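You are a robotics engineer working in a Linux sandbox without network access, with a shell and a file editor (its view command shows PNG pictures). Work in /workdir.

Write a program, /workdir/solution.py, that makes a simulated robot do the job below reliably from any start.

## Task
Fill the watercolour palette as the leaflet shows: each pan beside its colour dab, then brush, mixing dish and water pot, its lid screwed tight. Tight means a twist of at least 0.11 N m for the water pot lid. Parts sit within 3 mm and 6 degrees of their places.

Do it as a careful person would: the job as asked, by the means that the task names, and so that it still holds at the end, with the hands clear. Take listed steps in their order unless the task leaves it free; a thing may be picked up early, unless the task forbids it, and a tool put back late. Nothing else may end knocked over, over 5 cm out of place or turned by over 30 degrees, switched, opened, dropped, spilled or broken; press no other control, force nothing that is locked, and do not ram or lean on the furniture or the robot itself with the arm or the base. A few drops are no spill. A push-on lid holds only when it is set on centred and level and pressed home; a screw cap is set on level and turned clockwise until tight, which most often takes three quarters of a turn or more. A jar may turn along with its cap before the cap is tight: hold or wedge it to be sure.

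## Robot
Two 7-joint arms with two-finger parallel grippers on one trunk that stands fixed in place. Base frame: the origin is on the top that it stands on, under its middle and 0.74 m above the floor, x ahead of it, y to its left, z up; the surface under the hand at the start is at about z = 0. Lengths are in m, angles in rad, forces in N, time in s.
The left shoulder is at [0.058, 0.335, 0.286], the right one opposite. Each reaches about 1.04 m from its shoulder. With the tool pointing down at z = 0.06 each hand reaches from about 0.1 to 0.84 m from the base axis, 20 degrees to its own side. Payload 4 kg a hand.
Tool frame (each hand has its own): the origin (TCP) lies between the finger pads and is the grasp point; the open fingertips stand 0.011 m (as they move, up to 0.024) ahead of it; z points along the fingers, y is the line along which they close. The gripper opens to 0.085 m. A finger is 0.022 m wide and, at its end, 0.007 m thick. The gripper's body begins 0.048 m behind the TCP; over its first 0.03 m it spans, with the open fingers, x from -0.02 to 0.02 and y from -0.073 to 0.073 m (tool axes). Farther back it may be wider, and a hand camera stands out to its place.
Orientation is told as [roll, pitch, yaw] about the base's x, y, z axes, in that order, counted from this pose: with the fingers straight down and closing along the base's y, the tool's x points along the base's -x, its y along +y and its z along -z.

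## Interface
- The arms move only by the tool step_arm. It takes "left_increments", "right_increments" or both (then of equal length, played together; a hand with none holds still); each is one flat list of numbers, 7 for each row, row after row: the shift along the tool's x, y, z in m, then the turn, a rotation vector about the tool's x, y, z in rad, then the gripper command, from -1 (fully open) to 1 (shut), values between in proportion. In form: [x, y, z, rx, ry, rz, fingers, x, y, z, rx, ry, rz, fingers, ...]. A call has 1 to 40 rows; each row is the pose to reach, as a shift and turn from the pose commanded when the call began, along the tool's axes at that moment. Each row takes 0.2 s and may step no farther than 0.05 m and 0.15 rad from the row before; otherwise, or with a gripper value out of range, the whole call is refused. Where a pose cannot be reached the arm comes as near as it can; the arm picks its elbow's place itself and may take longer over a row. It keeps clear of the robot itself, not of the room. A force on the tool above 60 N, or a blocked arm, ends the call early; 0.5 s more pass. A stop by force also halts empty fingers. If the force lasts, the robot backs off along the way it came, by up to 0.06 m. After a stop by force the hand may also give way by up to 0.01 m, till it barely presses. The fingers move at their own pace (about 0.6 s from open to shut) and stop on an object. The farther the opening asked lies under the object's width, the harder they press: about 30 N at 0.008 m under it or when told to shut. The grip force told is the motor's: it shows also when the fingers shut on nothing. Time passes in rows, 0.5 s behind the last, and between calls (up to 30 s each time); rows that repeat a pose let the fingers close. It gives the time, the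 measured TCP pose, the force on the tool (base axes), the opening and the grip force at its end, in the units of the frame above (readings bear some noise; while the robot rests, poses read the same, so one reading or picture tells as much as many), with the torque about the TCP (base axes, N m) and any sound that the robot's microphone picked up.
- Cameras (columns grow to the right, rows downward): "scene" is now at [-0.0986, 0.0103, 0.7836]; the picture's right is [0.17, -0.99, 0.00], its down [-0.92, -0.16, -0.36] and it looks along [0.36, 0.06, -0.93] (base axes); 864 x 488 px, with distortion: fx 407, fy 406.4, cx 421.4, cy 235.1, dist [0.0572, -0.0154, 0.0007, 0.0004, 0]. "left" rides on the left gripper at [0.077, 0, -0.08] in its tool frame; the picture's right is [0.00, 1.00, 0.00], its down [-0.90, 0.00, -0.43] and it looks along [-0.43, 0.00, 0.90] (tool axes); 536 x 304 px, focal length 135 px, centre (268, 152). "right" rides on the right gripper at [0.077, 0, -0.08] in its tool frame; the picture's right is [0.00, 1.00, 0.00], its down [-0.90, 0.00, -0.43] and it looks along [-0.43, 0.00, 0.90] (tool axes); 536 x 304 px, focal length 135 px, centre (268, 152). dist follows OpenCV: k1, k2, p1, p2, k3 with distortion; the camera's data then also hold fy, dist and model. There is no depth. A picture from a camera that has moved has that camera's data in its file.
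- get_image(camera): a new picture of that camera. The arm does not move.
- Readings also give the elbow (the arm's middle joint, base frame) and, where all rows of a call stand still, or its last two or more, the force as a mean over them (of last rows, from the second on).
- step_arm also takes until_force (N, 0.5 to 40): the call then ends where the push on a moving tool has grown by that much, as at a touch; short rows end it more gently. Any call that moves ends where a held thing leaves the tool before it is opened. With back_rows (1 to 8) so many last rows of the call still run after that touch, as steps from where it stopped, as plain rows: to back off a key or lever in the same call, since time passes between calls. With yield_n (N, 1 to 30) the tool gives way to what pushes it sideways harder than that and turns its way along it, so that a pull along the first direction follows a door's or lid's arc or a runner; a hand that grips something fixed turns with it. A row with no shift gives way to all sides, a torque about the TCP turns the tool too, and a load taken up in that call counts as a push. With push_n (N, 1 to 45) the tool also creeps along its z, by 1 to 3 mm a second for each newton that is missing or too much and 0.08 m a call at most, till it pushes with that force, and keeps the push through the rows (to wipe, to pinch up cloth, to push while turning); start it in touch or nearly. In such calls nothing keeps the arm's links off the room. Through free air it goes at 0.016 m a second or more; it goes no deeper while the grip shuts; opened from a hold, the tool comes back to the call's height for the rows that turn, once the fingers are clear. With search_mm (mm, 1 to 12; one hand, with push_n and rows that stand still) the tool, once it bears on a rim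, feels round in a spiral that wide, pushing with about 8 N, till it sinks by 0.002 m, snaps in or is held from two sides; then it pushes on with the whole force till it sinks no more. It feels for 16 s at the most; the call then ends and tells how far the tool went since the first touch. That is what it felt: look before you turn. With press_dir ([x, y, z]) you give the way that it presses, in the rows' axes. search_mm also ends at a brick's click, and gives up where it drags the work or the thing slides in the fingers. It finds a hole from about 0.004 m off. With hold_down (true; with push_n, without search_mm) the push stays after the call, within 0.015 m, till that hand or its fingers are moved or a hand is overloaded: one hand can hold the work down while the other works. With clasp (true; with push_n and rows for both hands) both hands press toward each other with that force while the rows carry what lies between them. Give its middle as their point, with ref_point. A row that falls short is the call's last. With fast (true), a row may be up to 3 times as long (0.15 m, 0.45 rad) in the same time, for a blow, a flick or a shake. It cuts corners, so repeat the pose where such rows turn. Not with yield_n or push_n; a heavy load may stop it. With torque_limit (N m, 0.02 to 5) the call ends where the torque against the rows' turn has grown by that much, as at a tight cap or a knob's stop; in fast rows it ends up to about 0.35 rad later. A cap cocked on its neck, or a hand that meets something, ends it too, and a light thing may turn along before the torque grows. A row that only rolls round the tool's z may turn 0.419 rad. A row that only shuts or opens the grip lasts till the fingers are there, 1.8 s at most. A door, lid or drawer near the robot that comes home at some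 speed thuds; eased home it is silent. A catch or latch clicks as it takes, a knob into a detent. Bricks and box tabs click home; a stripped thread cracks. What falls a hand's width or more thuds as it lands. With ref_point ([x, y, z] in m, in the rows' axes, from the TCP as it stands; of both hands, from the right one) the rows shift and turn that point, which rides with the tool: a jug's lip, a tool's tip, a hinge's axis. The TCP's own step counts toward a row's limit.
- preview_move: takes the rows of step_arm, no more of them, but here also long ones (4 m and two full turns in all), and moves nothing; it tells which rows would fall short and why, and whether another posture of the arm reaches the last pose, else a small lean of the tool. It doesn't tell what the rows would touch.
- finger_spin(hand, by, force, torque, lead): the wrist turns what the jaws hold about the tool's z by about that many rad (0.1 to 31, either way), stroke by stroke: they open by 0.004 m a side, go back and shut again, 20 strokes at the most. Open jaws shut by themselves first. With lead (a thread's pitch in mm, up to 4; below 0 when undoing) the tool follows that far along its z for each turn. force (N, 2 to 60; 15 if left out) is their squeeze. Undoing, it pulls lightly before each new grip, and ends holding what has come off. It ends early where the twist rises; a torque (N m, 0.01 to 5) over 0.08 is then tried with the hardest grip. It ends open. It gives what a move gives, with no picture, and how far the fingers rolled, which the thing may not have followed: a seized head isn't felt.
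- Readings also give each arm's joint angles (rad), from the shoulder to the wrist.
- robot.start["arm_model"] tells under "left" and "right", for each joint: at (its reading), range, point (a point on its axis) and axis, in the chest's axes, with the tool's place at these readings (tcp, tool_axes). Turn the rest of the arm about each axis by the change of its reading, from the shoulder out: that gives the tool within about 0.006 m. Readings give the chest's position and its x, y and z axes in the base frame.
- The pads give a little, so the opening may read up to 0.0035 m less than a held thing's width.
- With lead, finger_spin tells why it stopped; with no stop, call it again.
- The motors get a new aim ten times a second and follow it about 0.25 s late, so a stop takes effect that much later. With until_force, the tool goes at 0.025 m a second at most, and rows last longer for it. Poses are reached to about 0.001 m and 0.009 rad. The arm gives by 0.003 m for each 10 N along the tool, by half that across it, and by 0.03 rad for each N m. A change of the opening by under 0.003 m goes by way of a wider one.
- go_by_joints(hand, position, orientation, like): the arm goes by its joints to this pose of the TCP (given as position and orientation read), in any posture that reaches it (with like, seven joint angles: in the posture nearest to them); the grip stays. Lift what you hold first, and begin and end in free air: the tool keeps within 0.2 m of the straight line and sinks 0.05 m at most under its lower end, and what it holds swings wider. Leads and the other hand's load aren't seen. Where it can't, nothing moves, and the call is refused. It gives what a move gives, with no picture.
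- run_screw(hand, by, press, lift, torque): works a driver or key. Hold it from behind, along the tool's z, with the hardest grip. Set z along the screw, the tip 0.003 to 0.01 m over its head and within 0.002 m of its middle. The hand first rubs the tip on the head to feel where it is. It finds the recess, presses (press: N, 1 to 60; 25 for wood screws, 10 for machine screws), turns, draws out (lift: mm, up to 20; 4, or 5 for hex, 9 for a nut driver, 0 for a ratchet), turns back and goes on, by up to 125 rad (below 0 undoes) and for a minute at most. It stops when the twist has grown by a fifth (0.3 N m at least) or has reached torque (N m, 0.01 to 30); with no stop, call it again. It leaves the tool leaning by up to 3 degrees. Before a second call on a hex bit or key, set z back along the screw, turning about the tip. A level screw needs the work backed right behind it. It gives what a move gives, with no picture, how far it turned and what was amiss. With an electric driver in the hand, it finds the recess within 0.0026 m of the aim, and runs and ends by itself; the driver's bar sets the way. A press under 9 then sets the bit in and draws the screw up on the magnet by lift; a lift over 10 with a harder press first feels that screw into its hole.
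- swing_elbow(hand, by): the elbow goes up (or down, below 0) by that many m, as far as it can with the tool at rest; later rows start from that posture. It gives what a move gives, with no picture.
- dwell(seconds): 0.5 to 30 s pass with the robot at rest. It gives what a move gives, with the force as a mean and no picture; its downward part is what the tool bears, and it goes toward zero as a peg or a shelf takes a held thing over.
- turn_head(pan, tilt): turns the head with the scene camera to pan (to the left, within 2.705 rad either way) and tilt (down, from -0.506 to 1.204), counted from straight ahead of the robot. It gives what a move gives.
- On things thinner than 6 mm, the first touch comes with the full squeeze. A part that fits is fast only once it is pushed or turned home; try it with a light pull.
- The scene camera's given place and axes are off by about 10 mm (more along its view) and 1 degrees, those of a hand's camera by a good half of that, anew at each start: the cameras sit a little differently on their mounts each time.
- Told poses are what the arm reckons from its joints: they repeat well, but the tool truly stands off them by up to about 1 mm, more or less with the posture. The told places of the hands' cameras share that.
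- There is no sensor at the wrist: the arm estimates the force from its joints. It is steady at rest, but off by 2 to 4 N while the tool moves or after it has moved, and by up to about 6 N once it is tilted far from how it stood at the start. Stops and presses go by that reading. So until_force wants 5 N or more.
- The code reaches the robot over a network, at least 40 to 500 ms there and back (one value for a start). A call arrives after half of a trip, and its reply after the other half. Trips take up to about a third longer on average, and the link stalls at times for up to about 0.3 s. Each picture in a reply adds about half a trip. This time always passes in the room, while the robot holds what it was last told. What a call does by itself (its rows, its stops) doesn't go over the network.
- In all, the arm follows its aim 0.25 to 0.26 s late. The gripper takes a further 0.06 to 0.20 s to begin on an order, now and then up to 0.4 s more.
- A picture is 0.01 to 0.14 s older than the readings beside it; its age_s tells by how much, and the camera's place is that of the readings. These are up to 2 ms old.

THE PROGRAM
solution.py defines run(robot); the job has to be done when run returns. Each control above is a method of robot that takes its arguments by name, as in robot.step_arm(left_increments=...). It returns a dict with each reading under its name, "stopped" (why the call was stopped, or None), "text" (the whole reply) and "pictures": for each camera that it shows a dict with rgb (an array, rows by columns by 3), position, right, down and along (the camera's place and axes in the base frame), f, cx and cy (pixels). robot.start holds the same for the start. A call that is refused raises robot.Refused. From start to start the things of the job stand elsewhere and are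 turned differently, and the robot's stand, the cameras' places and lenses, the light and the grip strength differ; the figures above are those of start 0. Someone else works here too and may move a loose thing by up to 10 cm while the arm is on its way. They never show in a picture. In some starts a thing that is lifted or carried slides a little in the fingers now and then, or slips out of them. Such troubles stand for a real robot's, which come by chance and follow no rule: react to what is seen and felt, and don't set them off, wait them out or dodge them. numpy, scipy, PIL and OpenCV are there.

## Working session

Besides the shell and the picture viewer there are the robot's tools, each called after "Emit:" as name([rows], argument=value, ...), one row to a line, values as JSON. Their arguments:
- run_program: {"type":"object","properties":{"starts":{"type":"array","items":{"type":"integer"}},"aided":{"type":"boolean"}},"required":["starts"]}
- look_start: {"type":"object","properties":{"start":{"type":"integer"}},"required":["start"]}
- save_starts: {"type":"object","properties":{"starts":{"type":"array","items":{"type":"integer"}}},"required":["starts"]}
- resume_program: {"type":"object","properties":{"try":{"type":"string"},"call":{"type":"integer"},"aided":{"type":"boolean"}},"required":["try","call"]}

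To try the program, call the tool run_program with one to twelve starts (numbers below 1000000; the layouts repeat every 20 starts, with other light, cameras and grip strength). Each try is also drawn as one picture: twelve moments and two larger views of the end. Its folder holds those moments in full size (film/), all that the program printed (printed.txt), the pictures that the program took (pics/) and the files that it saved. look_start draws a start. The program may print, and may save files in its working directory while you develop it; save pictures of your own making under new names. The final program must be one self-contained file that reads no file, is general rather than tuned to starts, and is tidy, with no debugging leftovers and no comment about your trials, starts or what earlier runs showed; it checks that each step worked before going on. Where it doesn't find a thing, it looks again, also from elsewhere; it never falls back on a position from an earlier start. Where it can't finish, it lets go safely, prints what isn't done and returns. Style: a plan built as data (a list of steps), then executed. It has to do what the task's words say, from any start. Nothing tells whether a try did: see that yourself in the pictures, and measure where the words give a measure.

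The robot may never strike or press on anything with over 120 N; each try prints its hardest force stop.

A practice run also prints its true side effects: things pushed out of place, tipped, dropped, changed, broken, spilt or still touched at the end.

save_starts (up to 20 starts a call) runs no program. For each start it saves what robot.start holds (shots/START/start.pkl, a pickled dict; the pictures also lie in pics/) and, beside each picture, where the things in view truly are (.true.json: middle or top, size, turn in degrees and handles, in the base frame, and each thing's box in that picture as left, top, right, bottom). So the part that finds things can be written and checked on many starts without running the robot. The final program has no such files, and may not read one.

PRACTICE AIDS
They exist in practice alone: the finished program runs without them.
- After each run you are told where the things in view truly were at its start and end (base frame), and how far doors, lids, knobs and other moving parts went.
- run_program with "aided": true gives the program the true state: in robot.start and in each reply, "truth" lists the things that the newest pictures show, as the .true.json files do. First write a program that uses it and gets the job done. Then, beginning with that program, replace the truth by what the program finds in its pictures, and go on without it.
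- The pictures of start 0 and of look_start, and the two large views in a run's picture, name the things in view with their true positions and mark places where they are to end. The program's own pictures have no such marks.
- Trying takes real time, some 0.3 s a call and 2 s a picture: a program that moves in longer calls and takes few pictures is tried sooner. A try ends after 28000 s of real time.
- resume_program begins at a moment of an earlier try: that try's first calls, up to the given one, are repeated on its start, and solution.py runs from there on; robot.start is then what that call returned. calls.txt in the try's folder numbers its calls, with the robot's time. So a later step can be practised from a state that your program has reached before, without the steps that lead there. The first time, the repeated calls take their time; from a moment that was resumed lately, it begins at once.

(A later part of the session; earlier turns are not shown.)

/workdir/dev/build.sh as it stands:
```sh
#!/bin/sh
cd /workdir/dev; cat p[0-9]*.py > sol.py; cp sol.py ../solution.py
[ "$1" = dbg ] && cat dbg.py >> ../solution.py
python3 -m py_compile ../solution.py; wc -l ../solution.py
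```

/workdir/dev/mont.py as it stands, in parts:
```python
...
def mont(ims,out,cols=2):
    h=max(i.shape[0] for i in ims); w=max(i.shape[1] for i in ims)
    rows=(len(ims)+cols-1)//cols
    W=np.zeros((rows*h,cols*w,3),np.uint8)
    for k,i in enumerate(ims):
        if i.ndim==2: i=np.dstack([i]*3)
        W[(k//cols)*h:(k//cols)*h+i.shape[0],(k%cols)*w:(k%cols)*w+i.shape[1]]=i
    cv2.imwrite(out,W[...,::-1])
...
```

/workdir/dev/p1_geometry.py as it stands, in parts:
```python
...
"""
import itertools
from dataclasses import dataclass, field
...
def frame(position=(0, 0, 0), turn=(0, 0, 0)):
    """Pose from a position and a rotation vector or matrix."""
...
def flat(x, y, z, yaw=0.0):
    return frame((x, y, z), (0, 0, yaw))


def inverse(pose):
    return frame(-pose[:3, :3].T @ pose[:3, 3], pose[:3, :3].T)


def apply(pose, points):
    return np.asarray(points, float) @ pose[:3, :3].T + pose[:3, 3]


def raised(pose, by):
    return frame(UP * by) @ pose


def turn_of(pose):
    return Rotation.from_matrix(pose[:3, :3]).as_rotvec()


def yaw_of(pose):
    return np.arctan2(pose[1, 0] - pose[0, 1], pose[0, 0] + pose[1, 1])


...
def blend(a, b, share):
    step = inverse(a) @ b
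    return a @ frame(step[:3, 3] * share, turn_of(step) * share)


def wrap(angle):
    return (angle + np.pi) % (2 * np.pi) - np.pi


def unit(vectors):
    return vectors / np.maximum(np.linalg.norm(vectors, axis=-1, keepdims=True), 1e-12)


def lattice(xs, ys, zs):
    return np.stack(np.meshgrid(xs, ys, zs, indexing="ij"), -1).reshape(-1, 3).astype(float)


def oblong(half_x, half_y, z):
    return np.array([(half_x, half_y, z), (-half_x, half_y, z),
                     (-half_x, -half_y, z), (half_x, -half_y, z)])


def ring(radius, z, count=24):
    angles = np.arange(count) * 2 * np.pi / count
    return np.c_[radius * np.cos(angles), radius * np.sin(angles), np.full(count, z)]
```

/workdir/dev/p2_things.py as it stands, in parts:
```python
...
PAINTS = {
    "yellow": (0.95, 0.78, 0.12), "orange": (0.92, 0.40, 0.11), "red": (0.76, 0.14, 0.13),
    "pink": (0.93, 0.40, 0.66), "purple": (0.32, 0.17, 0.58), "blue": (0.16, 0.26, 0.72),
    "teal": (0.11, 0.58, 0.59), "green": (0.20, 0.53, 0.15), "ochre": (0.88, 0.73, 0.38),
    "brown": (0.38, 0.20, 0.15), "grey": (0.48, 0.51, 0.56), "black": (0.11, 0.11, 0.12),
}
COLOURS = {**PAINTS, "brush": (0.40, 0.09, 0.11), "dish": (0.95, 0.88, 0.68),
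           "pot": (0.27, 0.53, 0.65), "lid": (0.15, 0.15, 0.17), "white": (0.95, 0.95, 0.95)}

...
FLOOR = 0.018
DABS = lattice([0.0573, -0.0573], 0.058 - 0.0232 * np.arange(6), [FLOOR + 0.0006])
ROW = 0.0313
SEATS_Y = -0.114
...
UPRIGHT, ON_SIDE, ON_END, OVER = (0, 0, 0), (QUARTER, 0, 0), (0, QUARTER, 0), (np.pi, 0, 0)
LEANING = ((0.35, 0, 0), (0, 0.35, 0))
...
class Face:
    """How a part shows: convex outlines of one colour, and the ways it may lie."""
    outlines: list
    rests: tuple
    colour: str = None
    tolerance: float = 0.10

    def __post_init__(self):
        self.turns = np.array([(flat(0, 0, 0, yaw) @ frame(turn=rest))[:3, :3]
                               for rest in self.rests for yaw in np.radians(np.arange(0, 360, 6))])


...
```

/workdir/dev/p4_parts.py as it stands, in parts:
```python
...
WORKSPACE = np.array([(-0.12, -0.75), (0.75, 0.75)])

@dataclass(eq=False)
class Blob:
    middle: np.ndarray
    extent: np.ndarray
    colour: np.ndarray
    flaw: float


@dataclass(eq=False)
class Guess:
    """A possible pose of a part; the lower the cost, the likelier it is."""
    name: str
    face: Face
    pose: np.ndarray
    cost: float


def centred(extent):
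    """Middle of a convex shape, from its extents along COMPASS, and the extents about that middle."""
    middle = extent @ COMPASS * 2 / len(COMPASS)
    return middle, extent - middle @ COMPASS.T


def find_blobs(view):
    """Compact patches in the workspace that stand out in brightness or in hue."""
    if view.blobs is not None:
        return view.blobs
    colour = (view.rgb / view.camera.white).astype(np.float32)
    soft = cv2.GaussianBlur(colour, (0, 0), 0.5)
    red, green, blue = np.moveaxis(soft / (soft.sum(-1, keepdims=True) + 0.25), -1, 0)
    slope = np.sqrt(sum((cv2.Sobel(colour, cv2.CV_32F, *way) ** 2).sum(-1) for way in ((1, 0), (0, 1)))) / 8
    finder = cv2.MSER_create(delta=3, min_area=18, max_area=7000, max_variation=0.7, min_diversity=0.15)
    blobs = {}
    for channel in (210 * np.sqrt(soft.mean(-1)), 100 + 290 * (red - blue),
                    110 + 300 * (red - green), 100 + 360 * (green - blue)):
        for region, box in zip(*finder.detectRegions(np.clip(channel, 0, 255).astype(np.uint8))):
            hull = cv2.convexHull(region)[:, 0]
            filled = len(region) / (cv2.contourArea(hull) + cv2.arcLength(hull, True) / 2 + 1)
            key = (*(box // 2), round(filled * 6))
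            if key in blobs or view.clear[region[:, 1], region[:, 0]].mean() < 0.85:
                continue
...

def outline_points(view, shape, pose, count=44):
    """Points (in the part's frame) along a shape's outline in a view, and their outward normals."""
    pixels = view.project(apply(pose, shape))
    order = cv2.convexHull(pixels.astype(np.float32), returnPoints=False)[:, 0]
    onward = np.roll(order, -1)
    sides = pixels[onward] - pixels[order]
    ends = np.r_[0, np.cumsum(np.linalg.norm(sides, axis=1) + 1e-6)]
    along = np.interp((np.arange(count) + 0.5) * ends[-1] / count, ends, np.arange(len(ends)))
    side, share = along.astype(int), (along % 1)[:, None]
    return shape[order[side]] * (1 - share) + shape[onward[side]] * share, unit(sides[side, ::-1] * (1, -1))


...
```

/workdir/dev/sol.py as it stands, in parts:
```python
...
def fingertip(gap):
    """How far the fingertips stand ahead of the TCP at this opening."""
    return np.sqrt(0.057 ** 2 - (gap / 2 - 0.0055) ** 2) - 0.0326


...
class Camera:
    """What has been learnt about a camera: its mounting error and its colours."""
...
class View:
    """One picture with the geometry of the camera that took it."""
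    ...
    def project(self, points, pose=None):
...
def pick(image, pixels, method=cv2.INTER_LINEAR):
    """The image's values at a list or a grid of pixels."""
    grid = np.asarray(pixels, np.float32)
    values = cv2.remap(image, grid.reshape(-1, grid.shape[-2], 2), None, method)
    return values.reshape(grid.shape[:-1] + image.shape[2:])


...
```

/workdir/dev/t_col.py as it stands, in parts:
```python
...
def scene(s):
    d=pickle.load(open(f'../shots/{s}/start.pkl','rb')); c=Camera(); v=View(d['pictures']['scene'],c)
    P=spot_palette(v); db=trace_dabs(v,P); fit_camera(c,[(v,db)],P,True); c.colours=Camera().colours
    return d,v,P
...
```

View /workdir/pics/a.png

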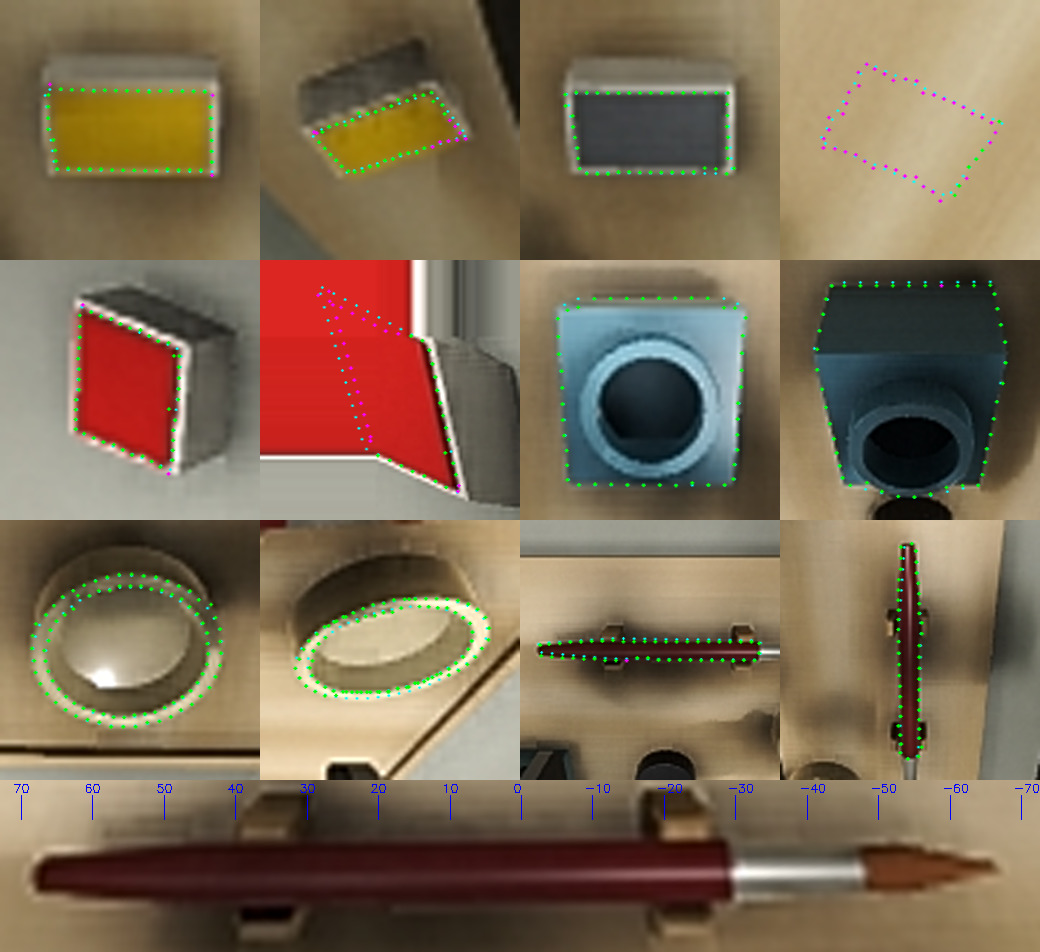

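```bash
cd /workdir/dev; python3 - <<'EOF'
s=open('p2_things.py').read()
s=s[:s.index('@dataclass(eq=False)\nclass Kind')]+'''@dataclass(eq=False)
class Kind:
    """A kind of part, in its own frame, which has the palette's axes once it is in place."""
    half: np.ndarray
    symmetry: int
    faces: list
    grip_at: tuple = (0, 0, 0)

    def __post_init__(self):
        self.half = np.array(self.half)
        x, y, z = self.half
        self.round = self.symmetry > 4
        self.corners = np.concatenate([ring(x, h) if self.round else oblong(x, y, h) for h in (-z, z)])

    def bottom(self, pose):
        return apply(pose, self.corners)[:, 2].min()

    def equals(self, pose):
        """The poses that look the same as this one."""
        return [pose @ flat(0, 0, 0, 2 * np.pi * k / self.symmetry) for k in range(self.symmetry)]


def handle_ring(radius, y):
    return ring(radius, y, 12)[:, [0, 2, 1]]


PAN = Kind((0.015, 0.0095, 0.006), 2, [
    Face([np.r_[oblong(0.014, 0.0085, 0.0059), oblong(0.014, 0.0085, 0.0064)]],
         (UPRIGHT, *LEANING, ON_SIDE, ON_END), tolerance=0.12, one_sided=True),
    Face([np.r_[oblong(0.015, 0.0095, -0.006), oblong(0.015, 0.0095, 0.006)]],
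         (ON_SIDE, ON_END, OVER), tolerance=0.25, colour="white")])
BRUSH = Kind((0.0045, 0.067, 0.0045), 1, [
    Face([np.r_[handle_ring(0.0023, 0.067), handle_ring(0.0041, 0.035), handle_ring(0.0044, -0.0293)]],
         (UPRIGHT,), tolerance=0.18)], grip_at=(0, 0.007, 0))
DISH = Kind((0.022, 0.022, 0.0075), 24, [
    Face([ring(0.022, 0.0068), ring(0.019, 0.0068)], (UPRIGHT, LEANING[0]), tolerance=0.25, one_sided=True)])
POT = Kind((0.018, 0.018, 0.018), 4, [
    Face([np.r_[oblong(0.018, 0.018, -0.018), oblong(0.018, 0.018, 0.010), ring(0.014, 0.018)]],
         (UPRIGHT, ON_SIDE, OVER), tolerance=0.22)], grip_at=(0, 0, -0.004))
LID = Kind((0.017, 0.017, 0.0062), 24, [
    Face([np.r_[ring(0.017, -0.0062), ring(0.017, 0.0062)]], (UPRIGHT, LEANING[0], ON_SIDE), tolerance=0.15)])
KINDS = {**dict.fromkeys(PAINTS, PAN), "brush": BRUSH, "dish": DISH, "pot": POT, "lid": LID}

PLACES = {
    **{name: flat(np.sign(dab[0]) * ROW, dab[1], FLOOR + 0.006) for name, dab in zip(PAINTS, DABS)},
    "brush": flat(0, -0.009, FLOOR + 0.0115),
    "dish": flat(-ROW, SEATS_Y, FLOOR + 0.0075),
    "pot": flat(ROW, SEATS_Y, FLOOR + 0.018),
    "lid": flat(ROW, SEATS_Y, FLOOR + 0.035),
}

# The leaflet's frame lies at the middle of its foot, with z up along its leaning face.
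LEAFLET_LEAN = frame(turn=(0, 0.47, 0))
LEAFLET = np.array([(0, -0.21, 0.297), (0, -0.21, 0.002), (0, 0.21, 0.002), (0, 0.21, 0.297)])
BOARD_TOP = 0.006
BOARD = oblong(0.12, 0.125, BOARD_TOP)


'''
s=s.replace('''    colour: str = None
    tolerance: float = 0.10
''','''    tolerance: float
    colour: str = None
    one_sided: bool = False
''')
s=s.replace('"brush": (0.40, 0.09, 0.11), "dish": (0.95, 0.88, 0.68),\n           "pot": (0.27, 0.53, 0.65)','"brush": (0.36, 0.10, 0.11), "dish": (0.88, 0.81, 0.63),\n           "pot": (0.22, 0.42, 0.52)').replace('"white": (0.95, 0.95, 0.95)','"white": (0.85, 0.85, 0.85)')
open('p2_things.py','w').write(s)
s=open('p4_parts.py').read()
s=s.replace("def outline_points(view, shape, pose, count=44):","def outline_points(view, shape, pose):").replace("    along = np.interp(","    count = int(np.clip(ends[-1] / 1.6, 24, 200))\n    along = np.interp(")
open('p4_parts.py','w').write(s)
EOF
cat > p5_room.py <<'EOF'
# ---------------------------------------------------------------- the surroundings

def best_flat_pose(score, low, high, steps):
    """The (x, y, yaw) between two bounds that scores best, searched from coarse to fine."""
    low, high, steps = map(np.array, (low, high, steps))
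    for _ in range(3):
        xs, ys, yaws = (np.arange(a, b + 1e-9, step) for a, b, step in zip(low, high, steps))
        shifts = lattice(xs, ys, [0])
        scores = np.array([score(lambda points: apply(flat(0, 0, 0, yaw), points) + shifts[:, None])
                           for yaw in yaws])
        k, i = np.unravel_index(scores.argmax(), scores.shape)
        best = np.r_[shifts[i, :2], yaws[k]]
        low, high, steps = best - 1.5 * steps, best + 1.5 * steps, steps / 3
    return flat(best[0], best[1], 0, best[2]), scores.max()


def along_sides(corners, count):
    shares = (np.arange(count)[:, None, None] + 0.5) / count
    return (corners * (1 - shares) + np.roll(corners, -1, 0) * shares).reshape(-1, 3)


def find_leaflet(view, palette):
    """The leaflet: a leaning sheet with a bright margin round a lot of print."""
    light = np.log(view.rgb.min(-1) + 10)
    print_ = cv2.blur(np.minimum(abs(cv2.Laplacian(cv2.blur(light, (2, 2)), cv2.CV_32F)), 0.3), (7, 7))
    middle = LEAFLET.mean(0)
    margin, beyond = (apply(LEAFLET_LEAN, along_sides(LEAFLET + np.sign(LEAFLET - middle) * d, 10))
                      for d in (-0.005, 0.007))
    sheet = apply(LEAFLET_LEAN, lattice([0], np.linspace(-0.18, 0.18, 7), np.linspace(0.03, 0.27, 5)))

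    def score(placed):
        step = pick(light, view.project(placed(margin))) - pick(light, view.project(placed(beyond)))
        return np.clip(step, -0.2, 0.3).mean(1) + pick(print_, view.project(placed(sheet))).mean(1)

    x, y = palette[:2, 3]
    pose, quality = best_flat_pose(score, (x + 0.07, y - 0.35, -0.4), (x + 0.36, y + 0.35, 0.4), (0.007, 0.01, 0.04))
    return pose if quality > 0.17 else None


def find_boards(view):
    """The poses of the wooden boards."""
    colour = cv2.GaussianBlur(view.rgb, (0, 0), 0.6) / view.camera.white.astype(np.float32)
    warmth = (colour[..., 0] - colour[..., 2]) / (colour[..., 0] + 0.05)
    wood = np.clip((warmth - 0.08) / 0.2, 0, 1) * (warmth < 0.62) * view.clear
    wood = (wood - 0.4 * view.clear).astype(np.float32)
    inner, outer = (np.concatenate([along_sides(BOARD + np.sign(BOARD) * (d, d, 0) * way, 9) for d in (0.003, 0.012)])
                    for way in (-1, 1))
    inner = np.r_[inner, lattice(*[np.linspace(-0.08, 0.08, 5)] * 2, [BOARD_TOP])]
    boards = []

    def score(placed):
        return pick(wood, view.project(placed(inner))).mean(1) - 0.7 * pick(wood, view.project(placed(outer))).mean(1)

    for _ in range(2):
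        pose, quality = best_flat_pose(score, (0.15, -0.6, -0.5), (0.55, 0.6, 0.5), (0.015, 0.015, 0.1))
        if quality > 0.4:
            boards.append(pose)
            cv2.fillConvexPoly(wood, view.project(apply(pose, BOARD)).astype(np.int32), -0.4)
    return boards


def find_clutter(view):
    """Places covered by large, strongly coloured things such as cloths."""
    colour = cv2.blur(view.rgb, (3, 3)) / view.camera.white
    vivid = (colour.min(-1) < 0.42 * colour.max(-1)).astype(np.uint8) * view.clear
    vivid = cv2.morphologyEx(cv2.morphologyEx(vivid, cv2.MORPH_CLOSE, np.ones((3, 3))),
                             cv2.MORPH_OPEN, cv2.getStructuringElement(cv2.MORPH_ELLIPSE, (23, 23)))
    grid = lattice(*(np.arange(low, high, 0.03) for low, high in WORKSPACE.T), [0.03])
    return grid[pick(vivid, view.project(grid), cv2.INTER_NEAREST) > 0]


@dataclass
class Solid:
    """A box or an upright cylinder; berth is the room that one would like to leave round it."""
    pose: np.ndarray
    half: tuple
    round: bool = False
    berth: float = 0.0


class Room:
    """A set of solids to keep clear of."""

    def __init__(self, solids):
        self.into = np.array([inverse(s.pose) for s in solids])
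        self.half = np.array([s.half for s in solids])
        self.round = np.array([s.round for s in solids])
        self.berth = np.array([s.berth for s in solids])

    def distances(self, points, which=slice(None)):
        """Distance from each solid to each point, below zero inside."""
        into, half, round_ = self.into[which], self.half[which], self.round[which]
        local = abs(points @ into[:, :3, :3].transpose(0, 2, 1) + into[:, None, :3, 3])
        local[round_, :, 0] = np.hypot(local[round_, :, 0], local[round_, :, 1])
        local[round_, :, 1] = 0
        beyond = local - half[:, None]
        return np.linalg.norm(np.maximum(beyond, 0), axis=-1) + np.minimum(beyond.max(-1), 0)

    def gaps(self, points):
        """Least distance from each solid to a cluster of points; exact where it is small."""
        middle = points.mean(0, keepdims=True)
        gaps = self.distances(middle)[:, 0] - np.linalg.norm(points - middle, axis=1).max()
        close = gaps < 0.03
        gaps[close] = self.distances(points, close).min(1)
        return gaps

    def hand_gaps(self, tool, opening, closing_to=None):
        """Least distance from each solid to a hand, with an allowance for all but its fingertips."""
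        tips, *rest = hand_points(round(opening, 4), round(closing_to or opening, 4))
        return np.min([self.gaps(apply(tool, tips))] + [self.gaps(apply(tool, p)) - 0.004 for p in rest], 0)

    def crowding(self, gaps):
        return np.maximum(1 - gaps / (self.berth + 1e-6), 0).max()

    def hides(self, eye, point, ahead=0.02):
        line = np.linspace(point + unit(eye - point) * ahead, eye + unit(point - eye) * 0.03, 60)
        return self.distances(line).min() < 0


@functools.lru_cache(None)
def hand_points(opening, closing_to):
    """Points on a hand's surface in the tool's frame: fingertips, linkage, camera and wrist."""
    tip, half = fingertip(opening), opening / 2

    def paired(xs, ys, zs):
        return lattice(xs, np.r_[ys, np.negative(ys)], zs)

    across = np.linspace(-0.011, 0.011, 5)
    tips = np.r_[paired(across, [half, half + 0.007], tip - np.array([0, 0.005, 0.011, 0.018])),
                 paired(across, [closing_to / 2 + 0.001, closing_to / 2 + 0.005], [fingertip(closing_to)])]
    links = np.r_[paired([-0.011, 0, 0.011], [half + 0.004, half + 0.012], [tip - 0.026, tip - 0.036]),
                  paired([-0.018, 0, 0.018], [half + 0.01, half + 0.026], [tip - 0.048]),
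                  paired([-0.02, 0.02], [0.01, 0.035, min(half + 0.05, 0.073)], [-0.048, -0.063, -0.078])]
    camera = np.r_[lattice([0.055, 0.075, 0.095], [-0.022, 0, 0.022], [-0.073, -0.11]),
                   lattice([0.085], [-0.05, 0, 0.05], [-0.15, -0.19])]
    wrist = np.concatenate([ring(0.045, z, 10) for z in np.arange(-0.085, -0.36, -0.035)])
    return tips, links, camera, wrist


def rod(start, end, radius):
    axis = unit(end - start)
    side = unit(np.cross(axis, (0.8, 0.6, 0.01)))
    pose = frame((start + end) / 2, np.c_[side, np.cross(axis, side), axis])
    return Solid(pose, (radius, radius, np.linalg.norm(end - start) / 2 + radius / 2), True, 0.02)


def palette_solids(palette):
    def block(x, y, half_x, half_y, top, **more):
        return Solid(palette @ flat(x, y, 0), (half_x, half_y, top), **more)

    return [block(0, -0.037, 0.069, 0.114, FLOOR + 0.001),
            *(block(x, 0, 0.018, 0.071, FLOOR + 0.0043) for x in (-ROW, ROW)),
            *(block(0, y, 0.007, 0.004, FLOOR + 0.0145, berth=0.004) for y in (0.026, -0.0325)),
            block(ROW, SEATS_Y, 0.0225, 0.0225, FLOOR + 0.011),
            block(-ROW, SEATS_Y, 0.0265, 0.0265, FLOOR + 0.0058, round=True)]


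def board_solids(board):
    return [Solid(board, (0.122, 0.127, BOARD_TOP + 0.001)),
            *(Solid(board @ flat(0, y, 0), (0.122, 0.0045, 0.0104)) for y in (-0.123, 0.123))]


def leaflet_solids(leaflet):
    """The sheet, and the stand and wall behind it."""
    return [Solid(leaflet @ LEAFLET_LEAN @ frame((0.02, 0, 0.15)), (0.025, 0.216, 0.155), berth=0.02),
            Solid(leaflet @ frame((0.16, 0, 0)), (0.04, 0.21, 0.2), berth=0.02),
            Solid(leaflet @ frame((0.36, 0, 0)), (0.1, 1.0, 1.0), berth=0.03)]


def part_solids(name, pose):
    if name == "pot":
        return [Solid(pose @ frame((0, 0, -0.003)), (0.018, 0.018, 0.015), berth=0.006),
                Solid(pose, (0.014, 0.014, 0.018), True)]
    return [Solid(pose, KINDS[name].half, KINDS[name].round, 0.006)]


EOF
sed -i 's/^import itertools/import functools\nimport itertools/' p1_geometry.py
cat > p6_arm.py <<'EOF'
# ---------------------------------------------------------------- the arms

DOWN = frame(turn=np.diag([-1.0, 1.0, -1.0]))
UPPER_ARM, FOREARM, HAND = 0.4208, 0.3143, 0.3095
FULL_OPENING = 0.085
TOUCH = 6.5
TRAVEL_HEIGHT = 0.08


class Setback(Exception):
    """An attempt did not go as planned."""


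class Arm:
    def __init__(self, robot, name, side):
        self.robot, self.name, self.side = robot, name, side
        self.shoulder = np.array([0.06, 0.33 * side, 0.286])
        self.home = flat(0.22, 0.62 * side, 0.27, np.radians(150) * side) @ DOWN
        self.camera = Camera()
        self.opening = FULL_OPENING
        self.read(robot.start)
        self.aim = self.pose

    def read(self, reply):
        turn = Rotation.from_euler("xyz", reply[self.name + "_orientation"]).as_matrix()
        self.pose = frame(reply[self.name + "_position"], turn) @ DOWN
        self.gap = reply[self.name + "_finger_gap"]
        self.elbow = np.array(reply[self.name + "_elbow"])
        self.joints = np.array(reply[self.name + "_joint angles"])

    def solids(self, whole):
        """The arm's column, and if asked its moving links too."""
        chain = [self.shoulder * (1, 1, 0), self.shoulder]
        if whole:
            chain += [self.elbow, *apply(self.pose, [(0, 0, -HAND), (0.02, 0, -0.01)])]
        return [rod(a, b, radius) for a, b, radius in zip(chain, chain[1:], (0.05, 0.065, 0.06, 0.08))]

    def to_wrist(self, pose):
        return pose[:3, 3] - HAND * pose[:3, 2] - self.shoulder

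    def bearing(self, pose):
        x, y, _ = self.to_wrist(pose)
        return np.arctan2(y, x)

    def twist(self, pose):
        """The hand's turn from the middle of the last joint's range."""
        return wrap(yaw_of(pose @ DOWN) - self.bearing(pose) - np.pi)

    def present_twist(self):
        by_joint = -self.side * self.joints[6]
        return by_joint + wrap(self.twist(self.aim) - by_joint)

    def strain(self, pose):
        """How awkward a tool pose is for this arm; infinite where it is out of reach."""
        wrist = self.to_wrist(pose)
        reach, twist = np.linalg.norm(wrist), abs(self.twist(pose))
        if not (0.256 < np.hypot(*wrist[:2]) and reach < 0.715 and twist < 2.45 and abs(self.bearing(pose)) < 2.3):
            return np.inf
        slope = np.arcsin(wrist[2] / reach) - np.arccos(
            (reach ** 2 + FOREARM ** 2 - UPPER_ARM ** 2) / (2 * reach * FOREARM))
        forearm = np.r_[unit(wrist[:2]) * np.cos(slope), np.sin(slope)]
        if forearm @ pose[:3, 2] < np.cos(1.9):
            return np.inf
        return 10 * max(0, 0.3 - reach, reach - 0.62) + 0.6 * max(0, twist - 1.6)

    def effort(self, start, goal):
        """A measure of the way between two poses."""
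        return (np.linalg.norm(goal[:3, 3] - start[:3, 3]) + 0.2 * abs(self.twist(goal) - self.twist(start))
                + 0.2 * np.linalg.norm(goal[:3, 2] - start[:3, 2]))

    def swing(self, start, goal, stride):
        """Poses from start to goal that keep the wrist off the shoulder and off its stop."""
        ends = []
        for pose, twist in ((start, self.present_twist()), (goal, self.twist(goal))):
            lean = turn_of(pose @ DOWN @ flat(0, 0, 0, -yaw_of(pose @ DOWN)))
            ends.append(np.r_[pose[:3, 3], lean, twist])
        least = min(0.29, *(np.hypot(*self.to_wrist(pose)[:2]) for pose in (start, goal)))
        poses = []
        for state in np.linspace(*ends, 160)[1:]:
            pose = frame(state[:3], state[3:6])
            out = self.to_wrist(pose @ DOWN)[:2]
            pose[:2, 3] += unit(out) * max(0, least - np.hypot(*out))
            poses.append(pose @ flat(0, 0, 0, state[6] + np.pi + self.bearing(pose @ DOWN)) @ DOWN)
        lengths = np.cumsum([steps_between(a, b, stride) for a, b in zip([start] + poses, poses)])
        marks = np.linspace(0, lengths[-1], int(lengths[-1] * 1.15) + 2)[1:-1]
        return [poses[i] for i in np.searchsorted(lengths, marks)] + [goal]

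    def rows(self, poses, stride):
        rows, last = [], self.aim
        for pose in poses:
            count = max(1, int(np.ceil(steps_between(last, pose, stride))))
            for share in np.arange(1, count + 1) / count:
                step = inverse(self.aim) @ blend(last, pose, share)
                rows.append([*step[:3, 3], *turn_of(step), 1 - 2 * self.opening / FULL_OPENING])
            last = pose
        return rows

    def follow(self, poses, stride=0.045, **options):
        """Move through the poses; gives why the move was stopped, or None."""
        poses = list(poses)
        while poses:
            count = min(len(poses), 18)
            while count > 1 and len(self.rows(poses[:count], stride)) > 20:
                count -= 1
            batch, poses = poses[:count], poses[count:]
            numbers = [float(x) for row in self.rows(batch, stride) for x in row]
            reply = self.robot.step_arm(**{self.name + "_increments": numbers}, **options)
            self.read(reply)
            if reply["stopped"] or steps_between(self.pose, batch[-1], 0.008) > 0.5:
                self.aim = self.pose
                return reply["stopped"] or "the hand fell short"
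            self.aim = blend(batch[-1], self.pose, 0.3)
        return None

    def move(self, *poses, stride=0.045):
        stopped = self.follow(poses, stride)
        if stopped:
            raise Setback(stopped)

    def feel(self, pose):
        """Move gently to a pose or to the first touch; tells whether something was touched."""
        return bool(self.follow([pose], until_force=TOUCH))

    def set_opening(self, opening):
        self.opening = float(np.clip(opening, 0, FULL_OPENING))
        self.follow([self.aim] * 3)

    def travel(self, goal, room, opening=None, load=None):
        """Go up, across and down to a pose, as low as is clear; load: points of a held part."""
        stride = 0.04 if load is None else 0.03
        for height in TRAVEL_HEIGHT + np.array([0, 0.012, 0.025, 0.04, 0.07, 0.1, 0.15, 0.2, 0.26]):
            start, end = (raised(pose, max(0, height - pose[2, 3])) for pose in (self.aim, goal))
            across = self.swing(start, end, stride)
            gaps = [min(room.hand_gaps(pose, max(self.gap, opening or 0)).min(),
                        1 if load is None else room.gaps(apply(pose, load)).min()) for pose in [start] + across]
            if min(gaps) >= 0.012 or (min(gaps) >= 0.7 * min(gaps[0], gaps[-1]) > 0.002 and height > 0.11):
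                break
        if start[2, 3] > self.aim[2, 3] + 0.015 and opening is not None:
            self.move(start, stride=stride)
        if opening is not None:
            self.opening = opening
        self.move(start, *across, end, goal, goal)

    def look(self):
        picture = self.robot.get_image(camera=self.name)["pictures"][self.name]
        return View(picture, self.camera, self.pose, self.gap)

    def spin(self, by, **options):
        """Turn what lies between the fingers; gives how far they rolled and why they stopped."""
        reply = self.robot.finger_spin(hand=self.name, by=by, **options)
        self.read(reply)
        self.aim, self.opening = self.pose, min(self.gap, FULL_OPENING)
        return abs(reply["fingers rolled"]), reply["stopped"] or ""


def steps_between(a, b, stride):
    """How many rows it takes from one pose to another."""
    turn = np.arccos(np.clip((np.sum(a[:3, :3] * b[:3, :3]) - 1) / 2, -1, 1))
    return max(np.linalg.norm(b[:3, 3] - a[:3, 3]) / stride, turn / 0.135)


EOF
./build.sh; cat > t_room.py <<'EOF'
from t_col import *
ims=[]
for s in (0,1,4,6,7,9,12,15,16):
    d,v,P=scene(s); t=time.time(); L=find_leaflet(v,P); t1=time.time(); B=find_boards(v); C=find_clutter(v); im=v.rgb.astype(np.uint8).copy()
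    print(s,None if L is None else (L[:2,3],np.degrees(yaw_of(L)).round()),[(b[:2,3],np.degrees(yaw_of(b)).round()) for b in B],len(C),round(t1-t,1),round(time.time()-t1,1))
    for q in ([] if L is None else [apply(L@LEAFLET_LEAN,LEAFLET)])+[apply(b,BOARD) for b in B]: cv2.polylines(im,[v.project(q).round().astype(np.int32)],True,(255,0,0))
    for c in C: cv2.circle(im,tuple(map(int,v.project(c))),2,(0,0,255),-1)
    ims.append(im[:300,220:760])
mont(ims,'../pics/a.png',3)
EOF
python3 t_room.py
```

```text
910 ../solution.py
0 (array([0.51, 0.14]), np.float64(-2.0)) [(array([0.34, 0.35]), np.float64(3.0))] 22 1.0 1.4
1 (array([ 0.52, -0.13]), np.float64(-3.0)) [(array([0.34, 0.24]), np.float64(-1.0)), (array([ 0.35, -0.29]), np.float64(-3.0))] 25 0.9 1.3
4 (array([0.5 , 0.11]), np.float64(3.0)) [(array([0.29, 0.33]), np.float64(0.0))] 9 0.8 1.1
6 (array([0.47, 0.18]), np.float64(-5.0)) [(array([0.33, 0.42]), np.float64(-4.0)), (array([ 0.3 , -0.11]), np.float64(-1.0))] 31 0.9 1.2
7 (array([ 0.5 , -0.06]), np.float64(2.0)) [(array([0.33, 0.21]), np.float64(-1.0)), (array([ 0.36, -0.32]), np.float64(2.0))] 23 0.9 1.4
9 (array([0.49, 0.04]), np.float64(2.0)) [(array([0.32, 0.42]), np.float64(-1.0)), (array([ 0.32, -0.15]), np.float64(5.0))] 30 0.9 1.5
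12 (array([ 0.49, -0.09]), np.float64(8.0)) [(array([ 0.3 , -0.33]), np.float64(-5.0)), (array([0.29, 0.23]), np.float64(1.0))] 0 1.1 1.6
15 (array([0.53, 0.11]), np.float64(-0.0)) [(array([0.33, 0.43]), np.float64(0.0))] 25 1.0 1.3
16 (array([ 0.5 , -0.05]), np.float64(0.0)) [(array([0.34, 0.27]), np.float64(1.0)), (array([ 0.33, -0.28]), np.float64(1.0))] 34 0.9 1.4
```

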